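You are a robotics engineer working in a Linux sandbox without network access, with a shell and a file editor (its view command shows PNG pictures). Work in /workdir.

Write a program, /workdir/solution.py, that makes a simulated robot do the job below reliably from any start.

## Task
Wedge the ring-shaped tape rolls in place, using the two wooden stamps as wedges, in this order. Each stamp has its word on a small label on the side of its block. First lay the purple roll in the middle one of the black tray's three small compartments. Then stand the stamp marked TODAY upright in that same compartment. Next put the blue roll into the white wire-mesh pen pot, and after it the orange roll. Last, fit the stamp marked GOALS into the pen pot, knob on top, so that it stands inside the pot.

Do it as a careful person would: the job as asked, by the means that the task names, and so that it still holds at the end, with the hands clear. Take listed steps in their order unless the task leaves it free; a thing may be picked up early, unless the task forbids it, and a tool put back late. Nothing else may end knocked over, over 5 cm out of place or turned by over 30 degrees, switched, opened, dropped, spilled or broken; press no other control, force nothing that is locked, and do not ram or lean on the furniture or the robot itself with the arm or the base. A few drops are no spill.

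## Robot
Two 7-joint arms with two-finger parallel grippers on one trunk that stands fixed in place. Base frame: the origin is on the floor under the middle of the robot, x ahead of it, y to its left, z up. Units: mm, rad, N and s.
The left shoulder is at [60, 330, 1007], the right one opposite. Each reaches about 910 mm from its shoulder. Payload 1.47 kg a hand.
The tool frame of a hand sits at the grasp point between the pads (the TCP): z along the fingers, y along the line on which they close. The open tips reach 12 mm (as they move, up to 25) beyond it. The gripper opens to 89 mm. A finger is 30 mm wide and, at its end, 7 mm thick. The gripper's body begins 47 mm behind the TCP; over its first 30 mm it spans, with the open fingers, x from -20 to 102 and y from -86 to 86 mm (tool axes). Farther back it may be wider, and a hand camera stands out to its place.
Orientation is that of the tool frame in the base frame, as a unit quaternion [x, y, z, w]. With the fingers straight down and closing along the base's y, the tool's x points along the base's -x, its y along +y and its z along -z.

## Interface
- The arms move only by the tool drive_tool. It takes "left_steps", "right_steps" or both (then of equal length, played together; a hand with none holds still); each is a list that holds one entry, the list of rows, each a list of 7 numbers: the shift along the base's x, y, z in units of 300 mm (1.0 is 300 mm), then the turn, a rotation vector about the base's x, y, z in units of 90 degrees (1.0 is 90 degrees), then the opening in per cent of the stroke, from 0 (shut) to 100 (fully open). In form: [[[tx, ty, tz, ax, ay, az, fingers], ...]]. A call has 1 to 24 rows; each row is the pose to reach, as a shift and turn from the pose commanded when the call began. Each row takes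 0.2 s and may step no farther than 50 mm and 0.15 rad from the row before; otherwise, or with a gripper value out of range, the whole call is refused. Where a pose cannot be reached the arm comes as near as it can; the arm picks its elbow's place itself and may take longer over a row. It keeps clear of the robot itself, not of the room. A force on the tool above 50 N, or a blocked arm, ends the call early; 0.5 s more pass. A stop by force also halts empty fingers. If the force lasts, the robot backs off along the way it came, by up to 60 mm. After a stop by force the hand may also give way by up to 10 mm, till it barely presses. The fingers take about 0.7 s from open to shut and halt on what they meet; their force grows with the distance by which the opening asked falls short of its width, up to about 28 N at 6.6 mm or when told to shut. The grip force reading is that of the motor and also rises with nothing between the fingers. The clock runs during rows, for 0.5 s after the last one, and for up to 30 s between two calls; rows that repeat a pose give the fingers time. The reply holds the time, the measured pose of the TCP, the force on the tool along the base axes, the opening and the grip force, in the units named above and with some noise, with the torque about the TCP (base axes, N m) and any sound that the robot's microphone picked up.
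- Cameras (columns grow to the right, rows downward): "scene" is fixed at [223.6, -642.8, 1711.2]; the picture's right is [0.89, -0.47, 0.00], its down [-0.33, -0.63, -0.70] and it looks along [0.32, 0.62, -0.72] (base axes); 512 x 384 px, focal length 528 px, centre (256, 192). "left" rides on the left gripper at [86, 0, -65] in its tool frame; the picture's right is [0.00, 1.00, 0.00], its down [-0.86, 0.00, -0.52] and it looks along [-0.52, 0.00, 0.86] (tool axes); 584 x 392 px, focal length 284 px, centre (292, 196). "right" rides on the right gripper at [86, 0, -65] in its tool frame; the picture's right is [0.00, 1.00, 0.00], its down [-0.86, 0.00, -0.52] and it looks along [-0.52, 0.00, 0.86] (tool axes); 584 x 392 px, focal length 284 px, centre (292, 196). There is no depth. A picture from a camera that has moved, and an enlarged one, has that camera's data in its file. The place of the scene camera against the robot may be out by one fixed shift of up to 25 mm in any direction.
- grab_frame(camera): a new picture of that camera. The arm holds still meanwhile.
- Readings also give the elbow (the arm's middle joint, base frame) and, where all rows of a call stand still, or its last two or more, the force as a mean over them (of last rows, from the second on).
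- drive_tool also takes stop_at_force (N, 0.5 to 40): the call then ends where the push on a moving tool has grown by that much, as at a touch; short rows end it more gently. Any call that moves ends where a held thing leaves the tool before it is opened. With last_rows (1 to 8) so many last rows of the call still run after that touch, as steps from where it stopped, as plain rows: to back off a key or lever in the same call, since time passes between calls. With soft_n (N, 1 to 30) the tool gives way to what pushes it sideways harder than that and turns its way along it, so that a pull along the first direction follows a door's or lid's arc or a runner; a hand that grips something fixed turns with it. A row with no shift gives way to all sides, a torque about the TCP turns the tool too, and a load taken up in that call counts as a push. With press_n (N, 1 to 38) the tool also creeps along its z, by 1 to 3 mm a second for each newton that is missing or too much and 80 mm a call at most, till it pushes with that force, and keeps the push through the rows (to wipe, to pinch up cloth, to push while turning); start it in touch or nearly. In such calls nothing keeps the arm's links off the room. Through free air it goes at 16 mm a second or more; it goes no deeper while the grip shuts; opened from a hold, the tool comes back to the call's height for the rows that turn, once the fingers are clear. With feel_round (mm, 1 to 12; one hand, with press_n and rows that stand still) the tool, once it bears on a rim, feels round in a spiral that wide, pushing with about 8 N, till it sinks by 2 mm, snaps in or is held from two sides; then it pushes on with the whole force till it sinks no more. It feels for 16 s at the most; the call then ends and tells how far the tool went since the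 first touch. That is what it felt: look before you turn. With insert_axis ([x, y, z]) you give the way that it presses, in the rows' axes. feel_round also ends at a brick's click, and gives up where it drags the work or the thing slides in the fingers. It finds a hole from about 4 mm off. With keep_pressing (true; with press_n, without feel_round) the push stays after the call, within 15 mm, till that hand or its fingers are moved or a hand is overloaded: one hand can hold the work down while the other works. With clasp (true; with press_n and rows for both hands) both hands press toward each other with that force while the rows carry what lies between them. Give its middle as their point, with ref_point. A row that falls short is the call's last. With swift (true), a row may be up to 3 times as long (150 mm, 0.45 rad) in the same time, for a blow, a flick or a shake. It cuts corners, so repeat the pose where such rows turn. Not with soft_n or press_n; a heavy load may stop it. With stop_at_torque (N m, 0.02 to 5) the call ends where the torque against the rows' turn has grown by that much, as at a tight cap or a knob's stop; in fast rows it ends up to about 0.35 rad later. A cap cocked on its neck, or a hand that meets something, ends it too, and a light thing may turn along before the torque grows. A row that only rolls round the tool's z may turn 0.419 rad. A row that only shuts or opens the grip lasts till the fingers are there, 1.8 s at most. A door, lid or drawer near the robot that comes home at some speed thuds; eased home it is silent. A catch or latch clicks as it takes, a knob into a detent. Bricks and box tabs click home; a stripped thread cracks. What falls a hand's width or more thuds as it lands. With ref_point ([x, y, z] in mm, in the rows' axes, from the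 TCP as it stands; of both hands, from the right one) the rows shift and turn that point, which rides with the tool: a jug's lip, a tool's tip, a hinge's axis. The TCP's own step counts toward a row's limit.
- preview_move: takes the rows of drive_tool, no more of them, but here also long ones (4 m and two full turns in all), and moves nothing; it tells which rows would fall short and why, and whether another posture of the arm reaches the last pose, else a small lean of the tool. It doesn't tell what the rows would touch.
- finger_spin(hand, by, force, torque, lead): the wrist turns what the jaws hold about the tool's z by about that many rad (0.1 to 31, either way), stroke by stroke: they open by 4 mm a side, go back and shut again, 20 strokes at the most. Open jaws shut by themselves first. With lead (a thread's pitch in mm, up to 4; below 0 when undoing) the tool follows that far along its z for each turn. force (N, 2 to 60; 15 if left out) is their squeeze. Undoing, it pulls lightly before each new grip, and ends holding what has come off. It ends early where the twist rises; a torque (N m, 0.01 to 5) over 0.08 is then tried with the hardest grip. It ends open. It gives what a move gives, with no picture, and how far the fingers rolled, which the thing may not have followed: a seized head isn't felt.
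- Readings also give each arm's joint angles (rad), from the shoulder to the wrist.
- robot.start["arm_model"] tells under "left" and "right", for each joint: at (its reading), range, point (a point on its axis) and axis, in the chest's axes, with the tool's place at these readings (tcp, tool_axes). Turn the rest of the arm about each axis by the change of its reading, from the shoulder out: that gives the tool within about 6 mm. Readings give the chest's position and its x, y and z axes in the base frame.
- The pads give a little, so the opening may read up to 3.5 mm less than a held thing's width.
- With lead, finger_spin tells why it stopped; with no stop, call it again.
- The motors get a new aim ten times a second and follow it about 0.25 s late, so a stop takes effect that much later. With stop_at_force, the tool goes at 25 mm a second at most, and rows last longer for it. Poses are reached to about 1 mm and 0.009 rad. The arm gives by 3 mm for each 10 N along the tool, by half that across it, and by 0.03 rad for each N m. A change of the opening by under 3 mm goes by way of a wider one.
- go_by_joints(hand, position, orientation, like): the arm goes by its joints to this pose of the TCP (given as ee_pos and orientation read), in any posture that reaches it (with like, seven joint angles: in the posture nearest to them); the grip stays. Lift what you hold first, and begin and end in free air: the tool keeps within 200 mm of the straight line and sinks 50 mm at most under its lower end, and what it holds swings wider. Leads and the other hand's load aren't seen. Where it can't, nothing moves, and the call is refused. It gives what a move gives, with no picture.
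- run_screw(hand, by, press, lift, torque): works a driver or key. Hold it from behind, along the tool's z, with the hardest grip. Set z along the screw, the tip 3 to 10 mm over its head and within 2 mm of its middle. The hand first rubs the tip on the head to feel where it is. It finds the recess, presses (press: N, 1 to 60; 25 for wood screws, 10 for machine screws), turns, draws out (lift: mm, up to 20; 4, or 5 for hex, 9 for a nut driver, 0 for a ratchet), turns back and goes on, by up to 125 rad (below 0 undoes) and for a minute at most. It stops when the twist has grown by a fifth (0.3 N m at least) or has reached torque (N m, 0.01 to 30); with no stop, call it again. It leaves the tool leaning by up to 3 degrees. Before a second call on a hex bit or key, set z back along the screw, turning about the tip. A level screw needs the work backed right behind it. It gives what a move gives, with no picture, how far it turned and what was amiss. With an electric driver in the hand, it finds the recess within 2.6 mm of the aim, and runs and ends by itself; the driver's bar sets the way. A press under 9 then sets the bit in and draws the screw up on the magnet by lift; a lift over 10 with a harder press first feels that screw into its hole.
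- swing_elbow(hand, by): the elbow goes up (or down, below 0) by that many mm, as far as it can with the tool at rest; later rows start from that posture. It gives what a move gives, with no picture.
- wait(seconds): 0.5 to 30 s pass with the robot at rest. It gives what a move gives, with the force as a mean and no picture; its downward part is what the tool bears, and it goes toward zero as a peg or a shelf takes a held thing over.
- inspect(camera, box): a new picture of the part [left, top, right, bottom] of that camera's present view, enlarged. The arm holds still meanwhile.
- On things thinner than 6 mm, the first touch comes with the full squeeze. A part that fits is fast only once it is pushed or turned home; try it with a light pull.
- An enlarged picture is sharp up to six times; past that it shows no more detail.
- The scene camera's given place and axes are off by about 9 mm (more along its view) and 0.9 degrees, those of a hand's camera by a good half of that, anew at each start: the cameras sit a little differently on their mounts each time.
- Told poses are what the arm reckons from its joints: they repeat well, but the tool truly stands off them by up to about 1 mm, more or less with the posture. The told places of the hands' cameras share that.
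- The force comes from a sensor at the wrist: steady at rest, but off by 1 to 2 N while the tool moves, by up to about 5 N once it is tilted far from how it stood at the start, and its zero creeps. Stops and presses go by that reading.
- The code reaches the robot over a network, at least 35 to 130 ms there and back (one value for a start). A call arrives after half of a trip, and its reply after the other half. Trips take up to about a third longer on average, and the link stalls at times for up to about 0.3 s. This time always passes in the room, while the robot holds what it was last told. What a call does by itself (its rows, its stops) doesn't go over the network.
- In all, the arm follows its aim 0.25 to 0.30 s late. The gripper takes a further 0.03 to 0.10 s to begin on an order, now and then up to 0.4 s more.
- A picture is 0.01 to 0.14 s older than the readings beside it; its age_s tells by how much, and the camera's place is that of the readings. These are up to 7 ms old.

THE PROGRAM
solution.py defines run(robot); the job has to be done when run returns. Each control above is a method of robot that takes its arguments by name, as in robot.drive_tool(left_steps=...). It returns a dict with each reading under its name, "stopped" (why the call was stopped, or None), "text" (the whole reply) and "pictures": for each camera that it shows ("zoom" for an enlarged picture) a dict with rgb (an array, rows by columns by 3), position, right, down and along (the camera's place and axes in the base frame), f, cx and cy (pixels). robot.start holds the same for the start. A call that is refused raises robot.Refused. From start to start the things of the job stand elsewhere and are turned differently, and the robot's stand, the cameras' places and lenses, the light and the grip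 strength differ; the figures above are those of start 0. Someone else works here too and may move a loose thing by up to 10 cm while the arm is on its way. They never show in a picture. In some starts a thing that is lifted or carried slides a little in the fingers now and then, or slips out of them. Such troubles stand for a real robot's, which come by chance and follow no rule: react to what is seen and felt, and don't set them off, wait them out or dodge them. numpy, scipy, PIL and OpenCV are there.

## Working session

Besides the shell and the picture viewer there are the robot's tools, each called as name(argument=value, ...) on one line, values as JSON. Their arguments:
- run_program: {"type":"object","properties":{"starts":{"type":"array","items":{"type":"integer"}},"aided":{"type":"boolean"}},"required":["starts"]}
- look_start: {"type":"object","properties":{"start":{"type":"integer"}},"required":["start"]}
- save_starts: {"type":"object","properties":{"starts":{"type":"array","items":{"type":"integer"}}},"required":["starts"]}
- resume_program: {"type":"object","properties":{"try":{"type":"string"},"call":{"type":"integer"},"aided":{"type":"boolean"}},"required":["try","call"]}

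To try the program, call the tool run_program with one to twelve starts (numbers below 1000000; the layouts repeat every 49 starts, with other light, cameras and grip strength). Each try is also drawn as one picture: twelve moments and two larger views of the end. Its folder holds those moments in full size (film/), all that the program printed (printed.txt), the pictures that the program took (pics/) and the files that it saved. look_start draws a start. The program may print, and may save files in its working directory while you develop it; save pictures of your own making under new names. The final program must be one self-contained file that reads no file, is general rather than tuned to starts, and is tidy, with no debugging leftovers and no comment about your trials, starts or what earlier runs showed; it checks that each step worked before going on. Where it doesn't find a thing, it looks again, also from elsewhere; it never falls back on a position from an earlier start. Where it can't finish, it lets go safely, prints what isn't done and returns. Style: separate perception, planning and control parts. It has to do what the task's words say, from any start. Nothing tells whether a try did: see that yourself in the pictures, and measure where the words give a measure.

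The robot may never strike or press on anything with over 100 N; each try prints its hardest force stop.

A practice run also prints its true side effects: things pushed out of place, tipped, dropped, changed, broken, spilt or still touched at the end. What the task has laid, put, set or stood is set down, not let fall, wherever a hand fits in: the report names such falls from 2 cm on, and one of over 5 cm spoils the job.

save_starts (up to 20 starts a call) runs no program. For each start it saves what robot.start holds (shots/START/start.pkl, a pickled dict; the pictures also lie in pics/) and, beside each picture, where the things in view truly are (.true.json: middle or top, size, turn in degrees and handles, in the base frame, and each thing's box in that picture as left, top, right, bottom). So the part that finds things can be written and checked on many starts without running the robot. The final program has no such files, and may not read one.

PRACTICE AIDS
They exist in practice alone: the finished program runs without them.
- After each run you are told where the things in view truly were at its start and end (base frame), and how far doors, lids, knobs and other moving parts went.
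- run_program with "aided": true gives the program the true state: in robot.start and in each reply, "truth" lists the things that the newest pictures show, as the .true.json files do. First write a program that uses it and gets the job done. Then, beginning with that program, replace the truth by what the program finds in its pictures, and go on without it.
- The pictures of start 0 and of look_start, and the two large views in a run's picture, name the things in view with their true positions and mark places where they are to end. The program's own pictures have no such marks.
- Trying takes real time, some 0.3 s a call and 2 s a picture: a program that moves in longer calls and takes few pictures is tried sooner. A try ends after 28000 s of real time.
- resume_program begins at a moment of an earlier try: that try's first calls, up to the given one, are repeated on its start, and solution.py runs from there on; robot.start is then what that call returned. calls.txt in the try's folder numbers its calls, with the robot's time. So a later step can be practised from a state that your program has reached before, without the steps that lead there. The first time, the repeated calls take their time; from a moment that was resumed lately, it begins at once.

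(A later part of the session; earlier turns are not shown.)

```bash
cd /workdir && cat dev/p3_fit.py
```

```text
# ======================================================================================
# Perception: fitting models to the edges in pictures
# ======================================================================================

EDGE_STRENGTH = 0.035                                # relative change of colour per pixel that counts as an edge

# How far a pose may stray from its first guess: shift in mm, then turn in rad.
STANDING = np.array([30.0, 30.0, 0.01, 1e-4, 1e-4, 0.5])
LOOSE = np.array([30.0, 30.0, 3.0, 0.08, 0.08, 0.5])
TUMBLED = np.array([30.0, 30.0, 30.0, 0.5, 0.5, 0.5])
UNMOVED = np.array([0.25, 0.25, 0.01, 1e-4, 1e-4, 0.004])
GRIPPED = np.array([1.0, 0.3, 2.0, 0.01, 0.03, 0.02])    # along the pads, across them, and upward
MOUNT_SPREAD = np.array([4.0, 4.0, 4.0, 0.01, 0.01, 0.01])


class EdgeSearch:
    """The strength of a picture's edges along short lines across a model's edges."""

    STEP = 0.5

    def __init__(self, view, shape, frame, reach):
        rows = shape.edges(apply(inverse(frame), view.eye))
        points, tangents = apply(frame, rows[:, :3]), rows[:, 3:6] @ frame[:3, :3].T
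        pixels = view.project(points)
        along = unit(view.project(points + tangents) - pixels)
        across = along[:, ::-1] * [-1.0, 1.0]
        if isinstance(shape, Fingers):
            keep = ((pixels > 4) & (pixels < view.size - 5)).all(1)
        else:
            keep = view.unblocked(pixels + 2 * across) & view.unblocked(pixels - 2 * across)
        self.sector = np.round(np.arctan2(rows[keep, 4], rows[keep, 3]) / (np.pi / 4)).astype(int) % 4
        self.points, pixels, along, across = points[keep], pixels[keep], along[keep], across[keep]
        local = (self.points - view.eye) @ view.axes
        slope = np.column_stack([across, -np.sum(across * local[:, :2], 1) / local[:, 2]])
        self.gradient = (slope * view.focal / local[:, 2:]) @ view.axes.T      # pixels per mm
        self.reach = np.clip(reach * np.linalg.norm(self.gradient, axis=1), 1.5, 30.0)
        count = int((self.reach.max(initial=0.0) + 1.0) / self.STEP)
        self.offsets = np.arange(-count, count + 1) * self.STEP
        self.strength, self.certainty = self.measure(view, pixels, along, across, rows[keep, 6])

    def measure(self, view, pixels, along, across, cues):
        offsets = np.arange(-(len(self.offsets) // 2) - 4, len(self.offsets) // 2 + 5) * self.STEP
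        lines = pixels[:, None] + offsets[:, None] * across[:, None]
        strips = np.stack([view.sample(view.colour, lines + side * along[:, None]) for side in (-1.2, 0.0, 1.2)])
        strips = (strips / np.maximum(strips.mean((0, 2), keepdims=True), 12.0)) @ CHANNELS.T
        colours, askew = strips.mean(0), np.linalg.norm(strips[2] - strips[0], axis=2)[:, 4:-4] / 2.4
        step = (colours[:, 5:-3] - colours[:, 3:-5]) / (2 * self.STEP)
        any_step = np.linalg.norm(step, axis=2)
        line = (colours[:, 4:-4, 0] - (colours[:, 8:, 0] + colours[:, :-8, 0]) / 2) / 2
        warmer = step[..., 1] + step[..., 2]
        by_cue = np.stack([any_step, line, step[..., 0], np.where(warmer > 0, np.minimum(any_step, 2 * warmer), 0.0)])
        inside = ((lines[:, 4:-4] > 2) & (lines[:, 4:-4] < view.size - 3)).all(-1)
        strength = np.maximum(by_cue[cues.astype(int), np.arange(len(cues))], 0.0) * inside
        return strength, strength ** 2 / (strength ** 2 + (2 * askew) ** 2 + EDGE_STRENGTH ** 2)

    def nearest_edges(self):
        """For each point, the offset in pixels of the edge that suits it best, and a weight of 0 to 1."""
        before, middle, after = self.strength[:, :-2], self.strength[:, 1:-1], self.strength[:, 2:]
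        offsets = self.offsets[1:-1]
        peaks = (middle >= before) & (middle > after) & (np.abs(offsets) <= self.reach[:, None])
        certainty = peaks * self.certainty[:, 1:-1]
        merit = certainty * middle / (middle + 3 * EDGE_STRENGTH) * np.exp(-(offsets / self.reach[:, None]) ** 2)
        best = np.arange(len(merit)), merit.argmax(1) if merit.size else np.zeros(0, int)
        bend = np.maximum(2 * middle[best] - before[best] - after[best], 1e-9)
        offset = offsets[best[1]] + self.STEP * np.clip((after[best] - before[best]) / (2 * bend), -0.5, 0.5)
        return offset, certainty[best]

    def equations(self, pivot):
        """Weighted rows and right sides for a small motion of the model about the pivot."""
        offset, weight = self.nearest_edges()
        weight = np.sqrt(weight / (1 + (offset / (0.4 * self.reach)) ** 2))
        rows = np.hstack([self.gradient, np.cross(self.points - pivot, self.gradient)])
        return rows * weight[:, None], offset * weight


def moved(frame, twist):
    return pose(frame[:3, 3] + twist[:3], turn(twist[3:]) @ frame[:3, :3])


def twist_between(first, second):
    return np.r_[second[:3, 3] - first[:3, 3], turn_between(first, second)]


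def edge_support(shape, frame, views):
    """How well the pictures bear out a model's edges in all their directions, from 0 to 1."""
    found, count = np.zeros(4), np.zeros(4)
    for view in views:
        search = EdgeSearch(view, shape, frame, 1.5)
        offset, certainty = search.nearest_edges()
        found += np.bincount(search.sector, certainty * np.exp(-(offset / (0.7 * search.reach)) ** 4), 4)
        count += np.bincount(search.sector, minlength=4)
    if count.sum() < 20:
        return 0.0
    return float(np.exp(np.average(np.log((found + 0.5) / (count + 2.0)), weights=np.sqrt(count))))


def fit_pose(shape, guess, views, spread=STANDING, axes=np.eye(3), reaches=(5.0, 4.0, 3.0, 2.0, 1.5, 1.0, 1.0)):
    """The pose near the guess at which the model's edges lie on those of the pictures."""
    to_middle, stiffness = pose(shape.middle), np.kron(np.eye(2), axes.T) / spread[:, None]
    middle = guess @ to_middle
    for reach in reaches:
        rows, sides = [stiffness], [stiffness @ twist_between(middle, guess @ to_middle)]
        for view in views:
            row, side = EdgeSearch(view, shape, middle @ inverse(to_middle), reach).equations(middle[:3, 3])
            rows.append(row)
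            sides.append(side)
        middle = moved(middle, np.linalg.lstsq(np.vstack(rows), np.concatenate(sides), rcond=None)[0])
    return middle @ inverse(to_middle)


def calibrate(views, things, reaches):
    """Fit the cameras' mounts and the poses of things that stand on the desk together, in place.

    The fingers serve as gauges.  All things share one height.
    """
    cameras = list(dict.fromkeys(view.camera for view in views))
    guesses, first = [thing.pose for thing in things], 6 * len(cameras)
    spread = np.concatenate([MOUNT_SPREAD] * len(cameras) + [STANDING] * len(things) + [[20.0]])
    for reach in reaches:
        strayed = ([twist_between(camera.mount, np.eye(4)) for camera in cameras]
                   + [twist_between(thing.pose, guess) * [1, 1, 0, 1, 1, 1] for thing, guess in zip(things, guesses)])
        normal, side = np.diag(1 / spread ** 2), np.concatenate(strayed + [[0.0]]) / spread ** 2
        for view in views:
            at = 6 * cameras.index(view.camera)
            for k, (shape, frame) in enumerate([(thing.shape, thing.pose) for thing in things]
                                               + [(Fingers(view.opening), view.tool)]):
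                search = EdgeSearch(view, shape, frame, reach)
                own, offsets = search.equations(frame[:3, 3])
                rows = np.zeros((len(offsets), len(spread)))
                rows[:, at:at + 6] = -search.equations(view.eye)[0] @ np.kron(np.eye(2), view.told[:3, :3])
                if k < len(things):
                    rows[:, first + 6 * k:first + 6 * k + 6], rows[:, -1] = own, own[:, 2]
                normal += rows.T @ rows
                side += rows.T @ offsets
        step = np.linalg.solve(normal, side)
        twists = step[:-1].reshape(-1, 6)
        for camera, twist in zip(cameras, twists):
            camera.mount = moved(camera.mount, twist)
        for thing, twist in zip(things, twists[len(cameras):]):
            thing.pose = shifted(moved(thing.pose, twist), UP * step[-1])
        for view in views:
            view.align()
```

```bash
cd /workdir && cat dev/p4_find.py
```

```text
# ======================================================================================
# Perception: finding the things
# ======================================================================================

# Ranges of the hue in degrees and of the saturation, against a neutral grey.
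COLOURS = {"purple": ((-103, -35), (0.1, 2.0)), "blue": ((-160, -103), (0.07, 2.0)), "orange": ((10, 66), (0.13, 2.0)),
           "stamp": ((45, 90), (0.22, 2.0)), "pot": ((-180, 180), (0.0, 0.25)), "tray": ((-180, 180), (0.0, 0.4))}
SEEN, PLAIN = 0.38, 0.55                             # edge support: enough to count, and beyond doubt


def edge_directions(views, grid, level):
    """Edge normals on a level plane, averaged over the views, as cosine and sine of twice their angle."""
    total, count = np.zeros(grid.shape + (2,), np.float32), np.zeros(grid.shape, np.float32)
    points = grid.points(level)
    for view in views:
        pixels = view.project(points)
        known = cv2.erode(view.unblocked(pixels).astype(np.uint8), np.ones((3, 3), np.uint8))
        left, top, width, height = cv2.boundingRect(known)
        if width:
            part = np.s_[top:top + height, left:left + width]
            tints = view.tints(pixels[part])
            x, y = (cv2.Sobel(tints, cv2.CV_32F, *order, scale=0.125) for order in ((0, 1), (1, 0)))
            xx, yy, xy = (np.einsum("ijk,ijk->ij", a, b) for a, b in ((x, x), (y, y), (x, y)))
            total[part] += np.dstack([xx - yy, 2 * xy]) * (known[part] / (xx + yy + 2 * EDGE_STRENGTH ** 2))[..., None]
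            count += known
    return cv2.GaussianBlur(total / np.maximum(count, 1.0)[..., None], (0, 0), 0.8)


def pattern_matches(shape, views, area, floor):
    """The places and yaws on a level floor that best match a shape's pattern of edges, as (score, pose)."""
    grid, pattern = Grid(*area, 2.0), shape.pattern
    half = int(np.linalg.norm(pattern[:, :2], axis=1).max() / grid.cell) + 2
    padded = Grid(grid.low - half * grid.cell, grid.place(np.add(grid.shape, half - 1.5)), grid.cell)
    directions = edge_directions(views, padded, floor + pattern[:, 2].mean())
    best, best_yaw = np.full(grid.shape, -1.0, np.float32), np.zeros(grid.shape)
    for yaw in shape.yaws:
        points, tangents = pattern[:, :3] @ yawed(yaw).T, pattern[:, 3:6] @ yawed(yaw).T
        angles = 2 * np.arctan2(tangents[:, 0], -tangents[:, 1])
        template = np.zeros((2 * half + 1, 2 * half + 1, 2), np.float32)
        np.add.at(template, tuple(np.round(points[:, :2] / grid.cell + half).astype(int).T),
                  np.stack([np.cos(angles), np.sin(angles)], 1) / len(points))
        score = cv2.matchTemplate(directions, template, cv2.TM_CCORR)
        best_yaw[score > best] = yaw
        best = np.maximum(best, score)
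    peaks = np.argwhere((best > 0.1) & (best == ndimage.maximum_filter(best, 12)))
    peaks = peaks[np.argsort(-best[tuple(peaks.T)])[:150]]
    return [(best[tuple(peak)], pose((*grid.place(peak), floor), yawed(best_yaw[tuple(peak)]))) for peak in peaks]


def tint_of(thing, views):
    """The median tint of a thing, or None if it is not in view."""
    points, samples = apply(thing.pose, thing.shape.swatch), []
    for view in views:
        pixels = view.project(points)
        samples.extend(view.tints(pixels)[view.unblocked(pixels)])
    return np.median(samples, 0) if len(samples) >= 8 else None


def is_colour(kind, tints):
    hues, saturations = COLOURS[kind]
    hue, saturation = np.degrees(np.arctan2(tints[..., 2], tints[..., 1])), np.hypot(tints[..., 1], tints[..., 2])
    return (hues[0] <= hue) & (hue <= hues[1]) & (saturations[0] <= saturation) & (saturation <= saturations[1])


def has_its_colour(thing, views):
    tint = tint_of(thing, views)
    return tint is None or bool(is_colour(thing.kind, tint))


def refit(thing, views, spread=STANDING):
    """The thing as the views show it near its present pose, and how surely they do."""
    views = [view for view in views if view.sees(apply(thing.pose, thing.shape.swatch)).any()]
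    fitted = Thing(thing.kind, fit_pose(thing.shape, thing.pose, views, spread))
    return fitted, edge_support(fitted.shape, fitted.pose, views) * has_its_colour(fitted, views)


def surest(found):
    """The things of these (merit, thing) pairs in the order of merit, each one only once."""
    things = []
    for _, thing in sorted(found, key=lambda entry: -entry[0]):
        if all(np.linalg.norm(thing.middle - other.middle) > 28.0 for other in things):
            things.append(thing)
    return things


def find_standing(kind, views, area, floor, allowed=lambda thing: True):
    """The things of one kind that stand upright on a level floor within a rectangle."""
    shape, found = SHAPES[kind], []
    guesses = ((score, Thing(kind, frame)) for score, frame in pattern_matches(shape, views, area, floor))
    likely = ((score, guess) for score, guess in guesses if allowed(guess) and has_its_colour(guess, views))
    for score, guess in itertools.islice(likely, 6):
        thing, support = refit(guess, views)
        if support >= SEEN and allowed(thing):
            found.append((support * np.sqrt(score), thing))
    return surest(found)


class ColourHull:
    """How far each point in space has one kind's colour, and stands out from its surroundings, in all views."""

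    def __init__(self, kind, views, floor):
        self.shape, self.views, self.floor, self.images = SHAPES[kind], views, floor, []
        for view in views:
            tints = view.all_tints()
            around = cv2.medianBlur(np.clip(view.colour - 12.0, 0, 255).astype(np.uint8), 121) + 12.0
            contrast = np.linalg.norm(tints + view.camera.cast - np.log(around) @ CHANNELS.T, axis=2)
            likeness = is_colour(kind, tints) * np.minimum(contrast / 0.3, 1.0) * (view.colour.min(2) < 245.0)
            self.images.append(cv2.GaussianBlur((likeness * view.clear).astype(np.float32), (0, 0), 1.5))

    def at(self, points):
        total, count = 0.0, 0
        for view, image in zip(self.views, self.images):
            pixels = view.project(points)
            total, count = total + view.sample(image, pixels), count + view.unblocked(pixels)
        return (total / np.maximum(count, 2)) ** 2 * (points[..., 2] > self.floor - 1.0)

    def patches(self, area, count):
        """The middles of the fullest patches over a rectangle."""
        grid, levels = Grid(*area, 6.0), self.floor + np.arange(3.0, 120.0, 6.0)
        fullness = ndimage.uniform_filter(np.dstack([self.at(grid.points(level)) for level in levels]), 6)
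        peaks = np.argwhere((fullness > 0.03) & (fullness == ndimage.maximum_filter(fullness, 11)))
        return [np.r_[grid.place(peak[:2]), levels[peak[2]]]
                for peak in peaks[np.argsort(-fullness[tuple(peaks.T)])[:count]]]

    def fillings(self, patch, count):
        """Poses in which the shape fills a patch best: random ones, improved step by step."""
        chance, flesh = np.random.default_rng(0), self.shape.flesh - self.shape.flesh.mean(0)
        places, turns = chance.normal(patch, 12.0, (count, 1, 3)), Rotation.random(count, chance).as_matrix()[:, None]
        for stride in np.geomspace(10.0, 1.5, 12):
            changes = chance.normal(0.0, stride, (count, 24, 6)) * (np.arange(24) > 0)[:, None]
            places = places + changes[..., :3]
            turns = Rotation.from_rotvec(changes[..., 3:].reshape(-1, 3) / 22.0).as_matrix().reshape(count, 24, 3, 3) @ turns
            scores = self.at(flesh @ turns.swapaxes(2, 3) + places[:, :, None]).mean(2)
            best = np.arange(count)[:, None], scores.argmax(1)[:, None]
            places, turns = places[best], turns[best]
        return [pose(places[k, 0], turns[k, 0]) @ pose(-self.shape.flesh.mean(0)) for k in np.argsort(-scores.max(1))]


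def find_tumbled(kind, views, area, floor, allowed):
    """The things of one kind that lie within a rectangle in any pose, also on or against something else."""
    found = []
    for patch in ColourHull(kind, views, floor).patches(area, 4):
        near = [view for view in views if view.sees(patch[None])[0]]
        guesses = (Thing(kind, frame) for frame in ColourHull(kind, near, floor).fillings(patch, 120))
        for guess in itertools.islice(filter(allowed, guesses), 14):
            thing, support = refit(guess, near, TUMBLED)
            if support >= SEEN and allowed(thing) and thing.lowest > floor - 5.0:
                found.append((support, thing))
    return surest(found)


def fit_held(thing, view):
    """The pose of a held thing: where it was, unless the picture clearly shows that it has slid or swung."""
    closing, to_middle = view.tool[:3, 1], pose(thing.shape.middle)
    ahead = unit(np.cross(closing, UP))
    axes = np.stack([ahead, closing, np.cross(ahead, closing)], 1)
    best = max(edge_support(thing.shape, thing.pose, [view]), 0.25), thing.pose
    changes = itertools.product((0.0, 3.5, 7.0, 11.0, 16.0), (0.0, -4.0, 4.0), (0.0, -0.12, 0.12, -0.3, 0.3))
    for drop, aside, swing in changes:
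        guess = moved(thing.pose @ to_middle, np.r_[ahead * aside - UP * drop, closing * swing]) @ inverse(to_middle)
        frame = fit_pose(thing.shape, guess, [view], GRIPPED, axes, (3.0, 2.5, 2.0, 1.5, 1.0, 1.0))
        twist = twist_between(thing.pose @ to_middle, frame @ to_middle)
        doubt = 0.06 + 0.004 * np.linalg.norm(twist[:3]) + 0.5 * np.linalg.norm(twist[3:])
        best = max(best, (edge_support(thing.shape, frame, [view]) - doubt, frame), key=lambda entry: entry[0])
        if best[0] >= 0.62:
            break
    return best[1]


# ======================================================================================
# Perception: the stamps' labels
# ======================================================================================

WORDS = ("TODAY", "GOALS")
LABEL_PIXEL = 0.25


def word_picture(word):
    """A word as it is printed on a label: narrow bold capitals, 19 mm by 6.5 mm."""
    paper = np.zeros((120, 400), np.uint8)
    cv2.putText(paper, word, (20, 95), cv2.FONT_HERSHEY_SIMPLEX, 3.0, 255, 13, cv2.LINE_AA)
    left, top, width, height = cv2.boundingRect(paper)
    size = round(19.0 / LABEL_PIXEL), round(6.5 / LABEL_PIXEL)
    ink = cv2.resize(paper[top:top + height, left:left + width], size, interpolation=cv2.INTER_AREA)
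    return -cv2.GaussianBlur(np.pad(ink, 3).astype(np.float32), (0, 0), 1.0)


def label_frame(stamp, side):
    """The middle of one long side of a stamp's block: x to the reader's right, y into the wood, z up."""
    return stamp.pose @ pose(rotation=yawed(90.0 + 90.0 * side)) @ pose((0.0, -Stamp.HALF[1], 9.5))


def label_picture(view, frame):
    x, z = np.meshgrid(np.arange(-14.0, 14.0, LABEL_PIXEL), np.arange(7.5, -7.5, -LABEL_PIXEL))
    return view.sample(view.colour, view.project(apply(frame, np.dstack([x, 0 * x, z])))).mean(2)


def read_label(view, frame):
    """The word on a side of a stamp, or None if it shows none clearly."""
    picture = label_picture(view, frame)
    scores = [cv2.matchTemplate(picture, word_picture(word), cv2.TM_CCOEFF_NORMED).max() for word in WORDS]
    return WORDS[int(np.argmax(scores))] if max(scores) > 0.5 and np.ptp(scores) > 0.08 else None


# ======================================================================================
# Perception: the desk and the scene
# ======================================================================================

class Desk:
    """The desk's outline, and a height map of the other things on it.

    The map is what remains of the space above the desk once every line of sight to bare desk is carved out.
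    """

    CELL, LEVELS, MARGINS = 5.0, np.arange(1.0, 260.0, 8.0), (0.0, 5.0, 10.0, 20.0, 30.0, 45.0)

    def __init__(self, views, height):
        self.grid, self.height, self.widened = Grid(*DESK_AREA, self.CELL), height, []
        self.hues = self.commonest_hues(views)
        seen = self.sightings(views, [self.verdicts(view, ()) for view in views], self.grid.points(height))
        patches = ndimage.label(ndimage.binary_opening((seen < 0).sum(0) > 0.4 * (seen != 0).sum(0), iterations=5))[0]
        sizes = np.bincount(patches.ravel(), weights=patches.ravel() > 0)
        cells = np.argwhere((sizes >= 0.12 * sizes.max())[patches])
        top = np.zeros(self.grid.shape, np.uint8)
        cv2.fillConvexPoly(top, np.round(cv2.boxPoints(cv2.minAreaRect(cells[:, ::-1].astype(np.int32)))).astype(np.int32), 1)
        self.inland = self.CELL * ndimage.distance_transform_edt(np.pad(top, 1))[1:-1, 1:-1]

    def commonest_hues(self, views):
        planes = (view.plan_view(self.grid, self.height) for view in views)
        hues = np.vstack([tints[known][:, 1:] for tints, known in planes])
        counts, *edges = np.histogram2d(*hues[np.hypot(*hues.T) > 0.2].T, 100, [(-1, 1)] * 2)
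        peak = np.unravel_index(ndimage.gaussian_filter(counts, 1.5).argmax(), counts.shape)
        return np.array([edge[index] + 0.01 for edge, index in zip(edges, peak)])

    def verdicts(self, view, things):
        """For each pixel: -1 for bare desk, 1 for something else, 0 where a finger or a known thing is in the way."""
        hues = view.all_tints()[..., 1:] / (self.hues @ self.hues)
        along, across = hues @ self.hues, hues @ [-self.hues[1], self.hues[0]]
        bare = ((along > 0.45) & (along < 1.8) & (np.abs(across) < 0.05 + 0.13 * along)).astype(np.uint8)
        blocked, patch = 1 - view.clear, np.ones((5, 5), np.uint8)
        for solid in itertools.chain(*(thing.solids() for thing in things)):
            blocked |= view.outline_mask(solid)
        bare = cv2.morphologyEx(bare, cv2.MORPH_OPEN, patch).astype(np.float32)
        return (1.0 - 2.0 * bare) * (1 - cv2.dilate(blocked, patch))

    @staticmethod
    def sightings(views, verdicts, points):
        return np.array([view.sample(verdict, view.project(points), cv2.INTER_NEAREST)
                         for view, verdict in zip(views, verdicts)])

    def map_clutter(self, views, things):
        verdicts = [self.verdicts(view, things) for view in views]
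        heights, standing = np.zeros(self.grid.shape, np.float32), self.inland > 2 * self.CELL
        for level in self.LEVELS:
            seen = self.sightings(views, verdicts, self.grid.points(self.height + level)[standing])
            standing[standing] = (seen >= 0).all(0) & (seen > 0).any(0)
            heights[standing] = level + 4.0
        heights = ndimage.grey_opening(heights, (3, 3))
        heaps, count = ndimage.label(heights)
        for heap in (heaps == number + 1 for number in range(count)):
            # Carving leaves a false peak over a wide flat thing; the height near its border is the truer one.
            border = heap & ~ndimage.binary_erosion(heap, iterations=2, border_value=1)
            heights[heap] = np.minimum(heights[heap], 1.15 * np.percentile(heights[border], 65))
        self.widened = [cv2.dilate(heights, cv2.getStructuringElement(
            cv2.MORPH_ELLIPSE, (2 * int(margin / self.CELL) + 1,) * 2)) for margin in self.MARGINS]

    def carries(self, point):
        return self.inland[self.grid.index(point)] > 0

    def clearance(self, points):
        """Distance of points from the clutter, up to the widest margin; negative inside it."""
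        index, above = self.grid.index(points), points[..., 2] - self.height
        gaps = [above - np.where(heights > 0, heights, -1e3)[index] for heights in self.widened]
        wider = [np.hypot(np.maximum(gap, 0.0), margin) for gap, margin in zip(gaps[1:], self.MARGINS)]
        return np.minimum(np.min(gaps[:1] + wider, 0), self.MARGINS[-1])


def prism_distance(prism, points):
    x, y, half_x, half_y, radius, wall, top = prism
    out_x, out_y, above = np.abs(points[..., 0] - x) - half_x, np.abs(points[..., 1] - y) - half_y, points[..., 2] - top
    aside = np.hypot(np.maximum(out_x, 0), np.maximum(out_y, 0)) + np.minimum(np.maximum(out_x, out_y), 0) - radius
    aside = np.maximum(aside, -aside - wall)
    return np.hypot(np.maximum(aside, 0), np.maximum(above, 0)) + np.minimum(np.maximum(aside, above), 0)


class Scene:
    """What is known of the desk and the things of the job, by name."""

    KINDS = {"tray": "tray", "pot": "pot", "purple": "purple", "blue": "blue", "orange": "orange",
             "TODAY": "stamp", "GOALS": "stamp"}

    def __init__(self):
        self.desk, self.things = None, {}
        self.contents = {"tray": [], "pot": []}
        self.unread = set(WORDS)                     # stamps whose names should be checked by a label
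        self.stamps_told_apart = False

    def missing(self):
        return [name for name in self.KINDS if name not in self.things]

    def take_in(self, views):
        """Calibrate the cameras on a survey of the desk, and find the things and the clutter in it."""
        calibrate(views, [], (12, 12, 9, 7, 5, 4, 3, 2, 1.5, 1, 1))
        self.things, trays = {}, find_standing("tray", views, DESK_AREA, DESK_HEIGHT)
        if not trays:
            return
        self.things["tray"] = trays[0]
        for camera in {view.camera for view in views}:
            grey = tint_of(trays[0], [view for view in views if view.camera is camera])
            if grey is not None:
                camera.cast[1:] += grey[1:]
        self.desk = Desk(views, DESK_HEIGHT)
        for kind in ("pot", "purple", "blue", "orange", "stamp"):
            found = find_standing(kind, views, DESK_AREA, DESK_HEIGHT, lambda thing: self.desk.carries(thing.middle))
            self.things.update(zip([name for name in self.KINDS if self.KINDS[name] == kind], found))
        calibrate(views, list(self.things.values()), (4, 3, 2, 2, 1.5, 1, 1, 1))
        self.desk.height = trays[0].pose[2, 3]
        self.desk.map_clutter(views, self.things.values())

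    def put(self, name, frame):
        """Note a thing's new pose; what lies in it has come along."""
        thing = self.things[name]
        motion = frame @ inverse(thing.pose)
        for content in self.contents.get(name, ()):
            self.things[content].pose = motion @ self.things[content].pose
        thing.pose = frame

    def track(self, name, views, spread=STANDING):
        """Bring a thing's pose up to date from these views, also if it was moved a little; tell whether it was seen."""
        thing = self.things[name]
        fitted, support = refit(thing, views, spread)
        if support < PLAIN and tilt(thing.pose) < 10.0:
            for other in find_standing(thing.kind, views, square_around(thing.middle, 120.0), thing.pose[2, 3],
                                       self.is_not_another(name))[:1]:
                other, its_support = refit(other, views, spread)
                if its_support > max(support, 0.3) + 0.15:
                    fitted, support = other, its_support
        if support < SEEN:
            return False
        if name in self.contents and distance(fitted.pose, thing.pose) < 3.0:
            # What a partly hidden container does not show of its place stays as it was known.
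            steady, its_support = refit(thing, views, UNMOVED)
            fitted = steady if its_support > support - 0.08 else fitted
        self.relocate(name, fitted)
        return True

    def search(self, name, views, area, least):
        """Look for a thing that has gone astray, in any pose; tell whether it was found this surely."""
        finders = (find_standing,) if name in self.contents else (find_standing, find_tumbled)
        found = [(refit(thing, views, UNMOVED)[1], thing) for find in finders
                 for thing in find(self.KINDS[name], views, area, self.desk.height, self.is_not_another(name))[:1]]
        support, thing = max(found, key=lambda entry: entry[0], default=(0.0, None))
        if support >= least:
            self.relocate(name, self.settled(thing))
        return support >= least

    def settled(self, thing):
        """A thing that nearly rests on the desk or the tray's floor, or is nearly level there, put exactly so."""
        in_tray = (np.abs(apply(inverse(self.things["tray"].pose), thing.middle)[:2]) < Tray.HALF).all()
        floor = self.desk.height + Tray.FLOOR * (in_tray and thing.kind != "tray")
        frame = min(thing.guises(), key=tilt)
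        if tilt(frame) < 4.0 and abs(frame[2, 3] - floor) < 2.5:
            return Thing(thing.kind, pose((*frame[:2, 3], floor), yawed(heading(frame[:, 0]))))
        gap = thing.lowest - floor
        return Thing(thing.kind, shifted(frame, -UP * gap * (abs(gap) < 2.5)))

    def relocate(self, name, found):
        if name in WORDS and distance(found.pose, self.things[name].pose) > 20.0:
            self.unread.add(name)
        self.put(name, found.pose)

    def is_not_another(self, name):
        others = [thing for other, thing in self.things.items() if other != name and thing.kind == self.KINDS[name]]
        return lambda thing: (self.desk.carries(thing.middle)
                              and all(np.linalg.norm(thing.middle - other.middle) > 25.0 for other in others))

    def name_stamp(self, name, word):
        if word != name:
            self.things[name], self.things[word] = self.things[word], self.things[name]
        self.unread, self.stamps_told_apart = set(), True

    def skyline(self, ignoring, wary_of):
        """The height to keep to over each cell of the desk; the things to be wary of may have been moved."""
        heights = np.where(self.desk.widened[4] > 0, 1.15 * self.desk.widened[4] + 5.0, 0.0)
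        for name, thing in self.things.items():
            corners = np.vstack(thing.solids())
            if name not in ignoring:
                outside = np.ones(heights.shape, np.uint8)
                cv2.fillConvexPoly(outside, cv2.convexHull(np.stack(self.desk.grid.index(corners)[::-1], 1).astype(np.int32)), 0)
                near = ndimage.distance_transform_edt(outside) * Desk.CELL < (115.0 if name in wary_of else 28.0)
                heights[near] = np.maximum(heights[near], corners[:, 2].max() - self.desk.height)
        return self.desk.height + heights

    def clearance(self, points, ignoring=()):
        """Distance of points from the things of the job, up to 60 mm; negative inside them."""
        result = np.full(points.shape[:-1], 60.0, np.float32)
        for name, thing in self.things.items():
            if name not in ignoring:
                corners = np.vstack(thing.solids())
                near = ((points > corners.min(0) - 60.0) & (points < corners.max(0) + 60.0)).all(-1)
                local = apply(inverse(thing.pose), points[near]).astype(np.float32)
                distances = [prism_distance(prism, local) for prism in thing.shape.prisms]
                result[near] = np.min(distances + [result[near]], 0)
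        return result
```

```bash
cd /workdir && cat dev/p5_plan.py
```

```text
# ======================================================================================
# Planning: reach and clearance
# ======================================================================================

class ArmModel:
    """The kinematics of one arm, for many poses at a time."""

    SPAN = 645.0                                     # from shoulder to wrist, a little short of full stretch

    def __init__(self, start, hand):
        model = start["arm_model"][hand]
        chest = pose(start["chest position"], np.transpose(start["chest axes"]))
        self.readings, self.limits = np.array(model["at"]), np.array(model["range"]) + [0.15, -0.15]
        self.limits[4], self.limits[5, 0] = (-2.3, 2.3), 0.18
        self.points, self.axes = apply(chest, model["point"]), unit(np.array(model["axis"]) @ chest[:3, :3].T)
        self.tool = chest @ pose(model["tcp"], Rotation.from_matrix(np.transpose(model["tool_axes"])).as_matrix())
        self.shoulder = self.points[0]

    def forward(self, angles):
        """Tool poses, and a point and the axis of each joint, for rows of joint angles."""
        rotations, shifts = np.tile(np.eye(3), (len(angles), 1, 1)), np.zeros((len(angles), 3))
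        points, axes = [], []
        for point, axis, change in zip(self.points, self.axes, (angles - self.readings).T):
            points.append(rotations @ point + shifts)
            axes.append(rotations @ axis)
            cross, change = np.cross(np.eye(3), axis), change[:, None, None]
            rotations = rotations @ (np.eye(3) + np.sin(change) * cross + (1 - np.cos(change)) * (cross @ cross))
            shifts = points[-1] - rotations @ point
        tools = np.concatenate([rotations, shifts[..., None]], 2) @ self.tool
        return tools, np.stack(points, 1), np.stack(axes, 1)

    def solve(self, tools):
        """Joint angles for each pose, and how awkward they are (infinite: out of reach).

        The elbow is up and the wrist always bent the same way: where it comes straight, the arm may flip over.
        """
        outward = tools[:, :3, 3] - 150.0 * tools[:, :3, 2] - self.shoulder
        azimuth = np.arctan2(outward[:, 1], outward[:, 0])
        twist = wrapped(np.arctan2(tools[:, 0, 1], -tools[:, 1, 1]) - azimuth, 2 * np.pi)
        angles = np.tile([0.0, 0.3, 0.0, 1.4, 0.0, 1.1, 0.0], (len(tools), 1))
        angles[:, 0], angles[:, 6] = azimuth * self.axes[0, 2], -twist * self.axes[0, 2]
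        for _ in range(18):
            reached, points, axes = self.forward(angles)
            error = np.hstack([(tools[:, :3, 3] - reached[:, :, 3]) / 300.0,
                               np.cross(reached[:, :, :3], tools[:, :3, :3], axis=1).sum(2) / 2])
            motions = np.concatenate([np.cross(axes, reached[:, None, :, 3] - points) / 300.0, axes], 2)
            motions[:, 2] = 0.0
            normal = motions.transpose(0, 2, 1) @ motions + 1e-4 * np.eye(6)
            step = (motions @ np.linalg.solve(normal, error[..., None]))[..., 0]
            step *= 0.4 / np.maximum(np.abs(step).max(1, keepdims=True), 0.4)
            angles = np.clip(angles + step, *self.limits.T)
        span = np.linalg.norm(points[:, 5] - self.shoulder, axis=1)
        roll, bend, spin = angles[:, 4:].T
        effort = ((np.maximum(span - 605.0, 0.0) / 30.0) ** 2 + (np.maximum(0.5 - bend, 0.0) / 0.2) ** 2
                  + (roll / 1.4) ** 2 + (spin / 2.0) ** 4)
        facing_right_way = np.einsum("nij,nij->n", reached[:, :, :3], tools[:, :3, :3]) > 2.9
        return angles, np.where((np.abs(error).max(1) < 0.003) & facing_right_way & (span < self.SPAN), effort, np.inf)

    def within_reach(self, tools):
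        """The poses, each drawn toward the shoulder as far as it takes to reach it."""
        tools, beyond = tools.copy(), np.arange(len(tools))
        for _ in range(12):
            wrists = tools[beyond, :3, 3] - 247.0 * tools[beyond, :3, 2] - self.shoulder
            far = ~np.isfinite(self.solve(tools[beyond])[1]) & (np.linalg.norm(wrists, axis=1) > self.SPAN - 60.0)
            beyond = beyond[far]
            if not len(beyond):
                break
            tools[beyond, :2, 3] -= 8.0 * unit(wrists[far, :2])
        return tools


BODY_BOXES = (((-20, -52, -77), (20, 52, -47)), ((-37, -52, -150), (37, 52, -77)), ((-55, -25, -125), (-37, 25, -90)),
              ((20, -25, -90), (75, 25, -60)), ((70, -46, -95), (102, 46, -47)), ((-44, -44, -290), (44, 44, -150)))


def hand_points(opening):
    """Points on the fingers, the gripper's body, its camera and the wrist, in the tool frame."""
    spacings = itertools.cycle((3.8, 9.0, 5.0, 9.0, 13.0, 18.0))
    points = [box_wires(low, high, spacing) for (low, high), spacing in zip(finger_boxes(opening), spacings)]
    return np.vstack(points + [box_wires(low, high, 18.0) for low, high in BODY_BOXES])


def clearances(scene, tools, points, ignoring):
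    """For each tool pose, the least distance of the points from the job's things, the clutter and the desk."""
    result = np.zeros((3, len(tools)))
    for first in range(0, len(tools), 200):
        part = tools[first:first + 200].astype(np.float32)
        world = points.astype(np.float32) @ part[:, :3, :3].transpose(0, 2, 1) + part[:, None, :3, 3]
        gaps = scene.clearance(world, ignoring), scene.desk.clearance(world), world[..., 2] - scene.desk.height
        result[:, first:first + 200] = np.min(gaps, 2)
    return result


def working_costs(scene, model, tools, lift, openings, ignoring):
    """The cost of working at each tool pose and of rising from it; infinite where that can't be done."""
    shape, tools = tools.shape[:-2], tools.reshape(-1, 4, 4)
    _, first, spread = np.unique(tools.reshape(-1, 16).round(2) + 0.0, axis=0, return_index=True, return_inverse=True)
    tools, lift = tools[first], np.broadcast_to(lift, shape).ravel()[first]
    leans = np.degrees(np.arccos(np.clip(-tools[:, 2, 2], -1.0, 1.0)))
    costs = np.where((leans < 75.0) & (np.abs(tools[:, 2, 1]) < 0.25), (leans / 50.0) ** 2, np.inf)
    for rise in (0.0, 1.0):
        able = np.isfinite(costs)
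        costs[able] += model.solve(shifted(tools, np.outer(rise * lift, UP))[able])[1] / 2
    able = np.isfinite(costs)
    things, clutter, desk = np.min([clearances(scene, tools[able], hand_points(opening), ignoring)
                                    for opening in openings], 0)
    costs[able] += (np.where((things > 1.0) & (desk > 1.5), 5.0 * np.exp(-things / 3.0), np.inf)
                    + 3.0 * np.exp(-np.maximum(clutter, 0.0) / 8.0) + 0.1 * np.maximum(-clutter, 0.0))
    return costs[spread.ravel()].reshape(shape)


def travel_costs(start, tools):
    """A slight preference for poses near the present one."""
    alike = np.einsum("ij,...ij->...", start[:3, :3], tools[..., :3, :3])
    way = np.linalg.norm(tools[..., :2, 3] - start[:2, 3], axis=-1)
    return 0.25 * np.sqrt(np.maximum(3.0 - alike, 0.0)) + 0.1 * np.sqrt(way / 20.0)


def sweep(model, start, goal):
    """Poses from start to goal that swing about the shoulder, with the wrist unwinding on the way."""
    ends = []
    for tool in (start, goal):
        outward = tool[:3, 3] - model.shoulder
        azimuth, yaw = heading(outward), heading([-tool[1, 1], tool[0, 1]])
        ends.append([azimuth, np.hypot(*outward[:2]), outward[2], wrapped(yaw - azimuth),
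                     *turn_between(pose(rotation=hand_axes(0.0, 0.0)), pose(rotation=yawed(-yaw)) @ tool)])
    change = np.abs(np.subtract(*ends))
    count = int(max(change[0] / 2.0, change[1] / 25.0, change[3] / 6.0, change[4:].max() / 0.1)) + 2
    return np.array([pose(model.shoulder + yawed(azimuth) @ [radius, 0.0, height],
                          yawed(azimuth + twist) @ turn(lean) @ hand_axes(0.0, 0.0))
                     for azimuth, radius, height, twist, *lean in np.linspace(*ends, count)])


def cheapest_lanes(points, tolls):
    """The cheapest way through points given by station and lane, from the first middle lane to the last."""
    lanes = np.arange(points.shape[1])
    totals, origins = np.where(lanes == len(lanes) // 2, 0.0, np.inf), []
    for before, here, toll in zip(points, points[1:], tolls[1:]):
        lengths = np.hypot(np.linalg.norm(here[:, None] - before, axis=2), 10.0)
        options = np.where(np.abs(lanes[:, None] - lanes) <= 3, totals + lengths * toll[:, None], np.inf)
        totals = options.min(1)
        origins.append(options.argmin(1))
    way = [len(lanes) // 2]
    for origin in origins[::-1]:
        way.append(origin[way[-1]])
    return way[::-1]


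def plan_route(scene, arm, goal, wary_of=(), headroom=24.0):
    """Poses that lead an arm to a goal, over everything on the way.

    An empty hand stays higher than any thing of the job could stand.  A load is carried low, and over bare desk
    away from its edge where a small detour allows that.
    """
    across, desk = sweep(arm.model, arm.pose, goal), scene.desk
    skyline = scene.skyline(arm.carried(), wary_of) + headroom
    if not arm.held:
        skyline = np.maximum(skyline, desk.height + Pot.HEIGHT + 20.0)
    world = arm.points() @ across[:, :3, :3].transpose(0, 2, 1) + across[:, None, :3, 3]
    lanes = []
    for aside in np.outer(np.linspace(-260.0, 260.0, 53), unit(np.cross(UP, goal[:3, 3] - arm.pose[:3, 3]))):
        rise = np.max(skyline[desk.grid.index(world + aside)] - world[..., 2], 1)
        lanes.append(shifted(across, aside + np.outer(rise if arm.held else np.maximum(rise, 0.0), UP)))
    nodes = np.stack(lanes, 1)
    tolls = 1.0 + np.minimum(arm.model.solve(nodes.reshape(-1, 4, 4))[1], 30.0).reshape(nodes.shape[:2])
    if arm.held:
        loads = (nodes @ arm.load.pose)[..., :3, 3]
        under = desk.grid.index(loads)
        tolls += (loads[..., 2] + skyline[under] - 2 * desk.height) / 40.0 + 8.0 * np.exp(-desk.inland[under] / 50.0)
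    route = nodes[np.arange(len(nodes)), cheapest_lanes(nodes[..., :3, 3], tolls)]
    heights = np.maximum(route[:, 2, 3], np.r_[arm.pose[2, 3], np.zeros(len(route) - 2), goal[2, 3]])
    way = np.cumsum(np.r_[0.0, np.linalg.norm(np.diff(route[:, :2, 3], axis=0), axis=1)])
    route[:, 2, 3] = np.max(heights - 0.7 * np.abs(way[:, None] - way), 1)
    return np.concatenate([arm.model.within_reach(route), [goal]])


def plan_viewpoint(scene, arm, target, directions, ranges, ignoring=()):
    """The cost and tool pose of the best view of a point from one of the given directions."""
    outward = heading(target - arm.model.shoulder)
    axes = [hand_axes(outward + yaw, lean) for yaw in range(-120, 121, 30) for lean in (-10, 5, 20, 35, 50)]
    tools, costs = [], []
    for rank, (direction, far) in enumerate(itertools.product(directions, ranges)):
        sight = target + np.outer(np.linspace(30.0, far, 20), direction)
        hidden = min(scene.clearance(sight, ignoring).min(), scene.desk.clearance(sight).min() + 10.0) < 6.0
        for rotation in axes:
            right, down, along = -direction @ rotation @ arm.camera.seat[:3, :3]
            if abs(right) < 0.55 * along and -0.45 * along < down < 0.05 * along:
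                tools.append(pose(sight[-1] - rotation @ arm.camera.seat[:3, 3], rotation))
                costs.append(0.04 * rank + 6.0 * hidden + 1.0 - along)
    if not tools:
        return np.inf, None
    tools = np.array(tools)
    costs = np.array(costs) + arm.model.solve(tools)[1] + travel_costs(arm.pose, tools)
    able = np.isfinite(costs)
    costs[able] += np.where(clearances(scene, tools[able], arm.points(), arm.carried()).min(0) > 30.0, 0.0, np.inf)
    return costs.min(), tools[costs.argmin()]


def sight_lines(azimuths, elevations):
    return [yawed(azimuth) @ [np.cos(np.radians(up)), 0.0, np.sin(np.radians(up))]
            for azimuth in azimuths for up in elevations]


# ======================================================================================
# Planning: goals and grasps
# ======================================================================================

class Goal:
    """Where a thing is to go.  targets() gives the thing's possible poses there, and a cost for each."""

    container = None
    by_touch = True                                  # the thing is lowered until it bears on something
    leeway = 3.0                                     # how far above its target it may come to bear

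    def __init__(self, scene):
        self.scene = scene

    def frame(self):
        return self.scene.things[self.container].pose

    def rim(self):
        """The height that the thing has to pass over."""
        return self.frame()[2, 3] + SHAPES[self.container].HEIGHT

    def entry(self, targets):
        """The poses above the targets in which the thing is well clear of the rim."""
        return shifted(targets, np.maximum(self.rim() + 12.0 - targets[..., 2:3, 3], 15.0) * UP)

    def ways_in(self, target):
        """Series of poses, any one of which leads the thing from its entry past the rim."""
        return [[shifted(self.entry(target), -UP * way) for way in (6.0, 9.0)]]

    def shove(self, target):
        """A level shift to make just before the thing is set down."""
        return np.zeros(3)


class InCell(Goal):
    container = "tray"

    def frame(self):
        return super().frame() @ pose(Tray.CELL)

    def rim(self):
        return self.frame()[2, 3] + Tray.HEIGHT - Tray.FLOOR

    def contains(self, thing):
        x, y, z = apply(inverse(self.frame()), thing.pose[:3, 3])
        return abs(x) < Tray.CELL_END - 8.0 and abs(y) < 22.0 and abs(z) < 4.0 and tilt(thing.pose) < 8.0

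    def roll_offset(self):
        return apply(inverse(self.frame()), self.scene.things["purple"].middle)[0]


class RollInCell(InCell):
    """Flat at one end of the compartment, which leaves room for the stamp."""

    def targets(self):
        offsets = ((19.0, 0.0), (16.0, 0.1), (13.0, 0.7), (11.0, 2.0))
        options = [(target, cost) for side in (-1, 1) for offset, cost in offsets
                   for target in spun(self.frame() @ pose((side * offset, 0.0, 0.0)))]
        return map(np.array, zip(*options))

    def is_met(self, thing):
        return self.contains(thing) and abs(self.roll_offset()) > 9.0


class StampInCell(InCell):
    """Across the compartment in the gap beside the roll, and then up against the roll."""

    def targets(self):
        offset = self.roll_offset()
        middle = (offset - np.sign(offset) * (Roll.RADIUS + Tray.CELL_END)) / 2
        return np.array([self.frame() @ pose((middle, 0.0, 0.0), yawed(yaw)) for yaw in (90, -90)]), np.zeros(2)

    def shove(self, target):
        snug = np.sign(self.roll_offset()) * (Tray.CELL_END - 2 * Roll.RADIUS - Stamp.HALF[1] - 1.5)
        return self.frame()[:3, 0] * (snug - apply(inverse(self.frame()), target[:3, 3])[0])

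    def is_met(self, thing):
        return self.contains(thing)


class InPot(Goal):
    container = "pot"

    def pile(self):
        """Height of what the pot holds so far."""
        return Pot.FLOOR + sum(SHAPES[name].height for name in self.scene.contents["pot"] if name in SHAPES)


class RollInPot(InPot):
    """Level in the pot's mouth, over the roll that lies there, as deep as the fingers go without touching."""

    by_touch = False

    def targets(self):
        below = [apply(inverse(self.frame()), self.scene.things[name].middle) for name in self.scene.contents["pot"]]
        aside = below[-1][:2] * min(1.0, 10.0 / max(np.linalg.norm(below[-1][:2]), 1.0)) if below else (0.0, 0.0)
        options = [(target, 0.08 * (20.0 - depth)) for depth in (-3.0, 0.0, 3.0, 6.0, 9.0, 12.0, 16.0, 20.0)
                   for target in spun(self.frame() @ pose((*aside, Pot.HEIGHT - depth)))]
        return map(np.array, zip(*options))

    def is_met(self, thing):
        return distance(thing.pose, self.frame()) < Pot.INNER and thing.middle[2] < self.rim()


class StampInPot(InPot):
    """Upright on the rolls, in the middle of the pot."""

    leeway = 45.0

    def targets(self):
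        targets = spun(self.frame() @ pose(UP * self.pile()))
        return targets, np.zeros(len(targets))

    def ways_in(self, target):
        """The block barely passes the rim: one end dips in and finds the wall, then the other end follows."""
        mouth = shifted(target, UP * (self.rim() - target[2, 3]))
        stages = ((-3.5, 10.0, 9.0), (-3.5, -1.5, 9.0), (1.0, -1.5, 9.0), (-0.3, -12.0, 7.0), (0.0, -16.0, 0.0))
        return [[mouth @ pose((end * along, 0.0, up), turn([0.0, end * np.radians(dip), 0.0]))
                 for along, up, dip in stages] for end in (-1, 1)]

    def is_met(self, thing):
        return (distance(thing.pose, self.frame()) < 25.0 and thing.pose[2, 3] < self.rim() - Stamp.SHOULDER
                and tilt(thing.pose) < 28.0)


class OnDesk(Goal):
    """At rest on a free spot, to be taken up anew."""

    leeway = 30.0

    def __init__(self, scene, kind, rest):
        super().__init__(scene)
        self.kind, self.rest = kind, rest

    def frame(self):
        return self.rest

    def rim(self):
        return self.rest[2, 3] + 15.0

    def targets(self):
        targets = [target for target in spun(self.rest) if Thing(self.kind, target).lowest > self.scene.desk.height - 2.0]
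        return np.array(targets), np.zeros(len(targets))


LEANS = (0.0, 10.0, 20.0, 28.0, 36.0, 44.0, 52.0, 58.0, 64.0)
TOPPLED_LEANS = (-45.0, -30.0, -15.0, 72.0, 90.0, 110.0)     # further ones for a thing that is not upright
APPROACH_PLAY, RELEASE_PLAY = 15.0, 4.0              # how much wider than the thing the fingers open


def grasp_on(point, yaw, lean, width, from_edge, from_tip):
    """The tool pose whose pads meet a point at these distances from their lower edge and their tip."""
    axes = hand_axes(yaw, lean)
    return pose(point - axes @ [(from_edge - 15.0) * np.copysign(1.0, lean), 0.0, fingertip(width) - from_tip], axes)


def grasps_of(thing):
    """Tool poses in a thing's frame, with a cost for each.  The fingers always close level to the thing."""
    shape, upright, options = thing.shape, tilt(thing.pose) < 10.0, []
    for lean in LEANS if upright else LEANS + TOPPLED_LEANS:
        if isinstance(shape, Roll):
            # Across the roll's width, with the pads' lowest corner that far below its top.
            ahead = np.copysign(np.clip(3.0 / max(np.tan(np.radians(abs(lean))), 1e-3), 2.5, 15.0), lean)
            for bite in sorted({min(bite, shape.height - 2.5) for bite in (7.5, 10.5, 14.0)}):
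                corner = np.array([-ahead, 0.0, shape.height - bite])
                options.append((grasp_on(corner, 0.0, lean, shape.width, 0.0, 0.0), (8.0 / bite) ** 2))
        else:
            holds = [(15.0, 19.0, 0.0), (15.0, 13.0, 0.6), (11.0, 10.0, 1.4), (7.0, 7.0, 2.8)]
            holds += [] if upright else [(18.0, 10.0, 1.4), (21.0, 8.5, 2.2)]
            for yaw, (from_edge, from_tip, risk) in itertools.product(range(0, 360, 15), holds):
                options.append((grasp_on(shape.middle, yaw, lean, shape.width, from_edge, from_tip), risk))
    return map(np.array, zip(*options))


def approach_lift(thing):
    """How far above a grasp the fingers are clear of the thing."""
    return 45.0 if tilt(thing.pose) < 30.0 else 55.0


def picking_costs(scene, arm, name, thing, grasps):
    """For each grasp, the cost and tool pose of the best way to take the thing by it."""
    tools = thing.guises()[None] @ grasps[:, None]
    width = thing.shape.width
    costs = working_costs(scene, arm.model, tools, approach_lift(thing), (width, width + APPROACH_PLAY), [name])
    costs += travel_costs(arm.pose, tools)
    return costs.min(1), tools[np.arange(len(tools)), costs.argmin(1)]


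def placing_costs(scene, arm, name, goal, grasps):
    """The cost of bringing a thing to each target of its goal by each grasp, and those targets."""
    targets, preference = goal.targets()
    tools = targets[None] @ grasps[:, None]
    opening = scene.things[name].shape.width + RELEASE_PLAY
    lifts = (goal.entry(targets) - targets)[:, 2, 3]
    costs = working_costs(scene, arm.model, tools, lifts, (opening,), [name]) + preference
    return costs + (travel_costs(arm.pose, tools) if arm.held else 0.0), targets


@dataclass
class Transfer:
    cost: float
    arm: object
    tool: np.ndarray                                 # where the thing is gripped
    goal: Goal


def best_transfer(scene, arms, name, thing, goal):
    """The cheapest way for one arm to take a thing to a goal in one grasp."""
    best = Transfer(np.inf, None, None, goal)
    for arm in arms:
        grasps, costs = grasps_of(thing)
        picking, tools = picking_costs(scene, arm, name, thing, grasps)
        costs = costs + picking
        able = costs < best.cost
        if able.any():
            costs = costs[able] + placing_costs(scene, arm, name, goal, grasps[able])[0].min(1)
            if costs.min() < best.cost:
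                best = Transfer(costs.min(), arm, tools[able][costs.argmin()], goal)
    return best


def plan_way_in(arm, goal, target):
    """The tool poses that lead the held thing past the rim, by the way that suits the arm best."""
    ways = [np.array(way) @ inverse(arm.load.pose) for way in goal.ways_in(target)]
    return min(ways, key=lambda tools: np.minimum(arm.model.solve(tools)[1], 20.0).sum())


def free_spots(scene, arms, name, count):
    """Bare places on the desk, well apart, that lie handy for all these arms."""
    points = scene.desk.grid.points(scene.desk.height + 2.0)[::2, ::2].reshape(-1, 3)
    room = np.minimum(scene.clearance(points, [name]), scene.desk.clearance(points) + 10.0)
    inland = scene.desk.inland[scene.desk.grid.index(points)]
    in_tray = (np.abs(apply(inverse(scene.things["tray"].pose), points)[:, :2]) < Tray.HALF).all(1)
    costs = np.where((room > 48.0) & (inland > 50.0) & ~in_tray, 30.0 / (inland + 1.0) - room / 20.0, np.inf)
    for arm in arms:
        reach = np.linalg.norm(points[:, :2] - arm.model.shoulder[:2], axis=1)
        costs += (np.maximum(reach - 620.0, 0.0) / 80.0) ** 2 + (np.maximum(400.0 - reach, 0.0) / 80.0) ** 2
    costs += np.linalg.norm(points[:, :2] - scene.things[name].middle[:2], axis=1) / 600.0
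    spots = []
    while len(spots) < count and np.isfinite(costs).any():
        spots.append(pose((*points[costs.argmin(), :2], scene.desk.height)))
        costs[np.linalg.norm(points[:, :2] - spots[-1][:2, 3], axis=1) < 120.0] = np.inf
    return spots


def toppled_rests(shape, spot):
    return [frame @ shape.lying for frame in spun(spot, 60.0)]


def plan_transfer(scene, arms, name, goal, relay_cost=3.5):
    """The next transfer of a thing: to its goal, or to a spot from which that is reached better.

    A toppled thing that can't be stood up from where it lies is first laid down the right way round.
    """
    thing = scene.things[name]

    def by_way_of(rests, then):
        nonlocal best
        for rest in rests:
            first = best_transfer(scene, arms, name, thing, OnDesk(scene, thing.kind, rest))
            if first.cost + relay_cost < best.cost:
                first.cost += relay_cost + best_transfer(scene, arms, name, Thing(thing.kind, rest), then).cost
                best = min(best, first, key=lambda transfer: transfer.cost)

    best, spots = best_transfer(scene, arms, name, thing, goal), free_spots(scene, arms, name, 3)
    if best.cost > 2.6 * relay_cost:
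        by_way_of(spots, goal)
    for spot in spots:
        if best.arm is None and tilt(thing.pose) > 10.0:
            by_way_of(toppled_rests(thing.shape, spot), OnDesk(scene, thing.kind, spot))
    return best
```

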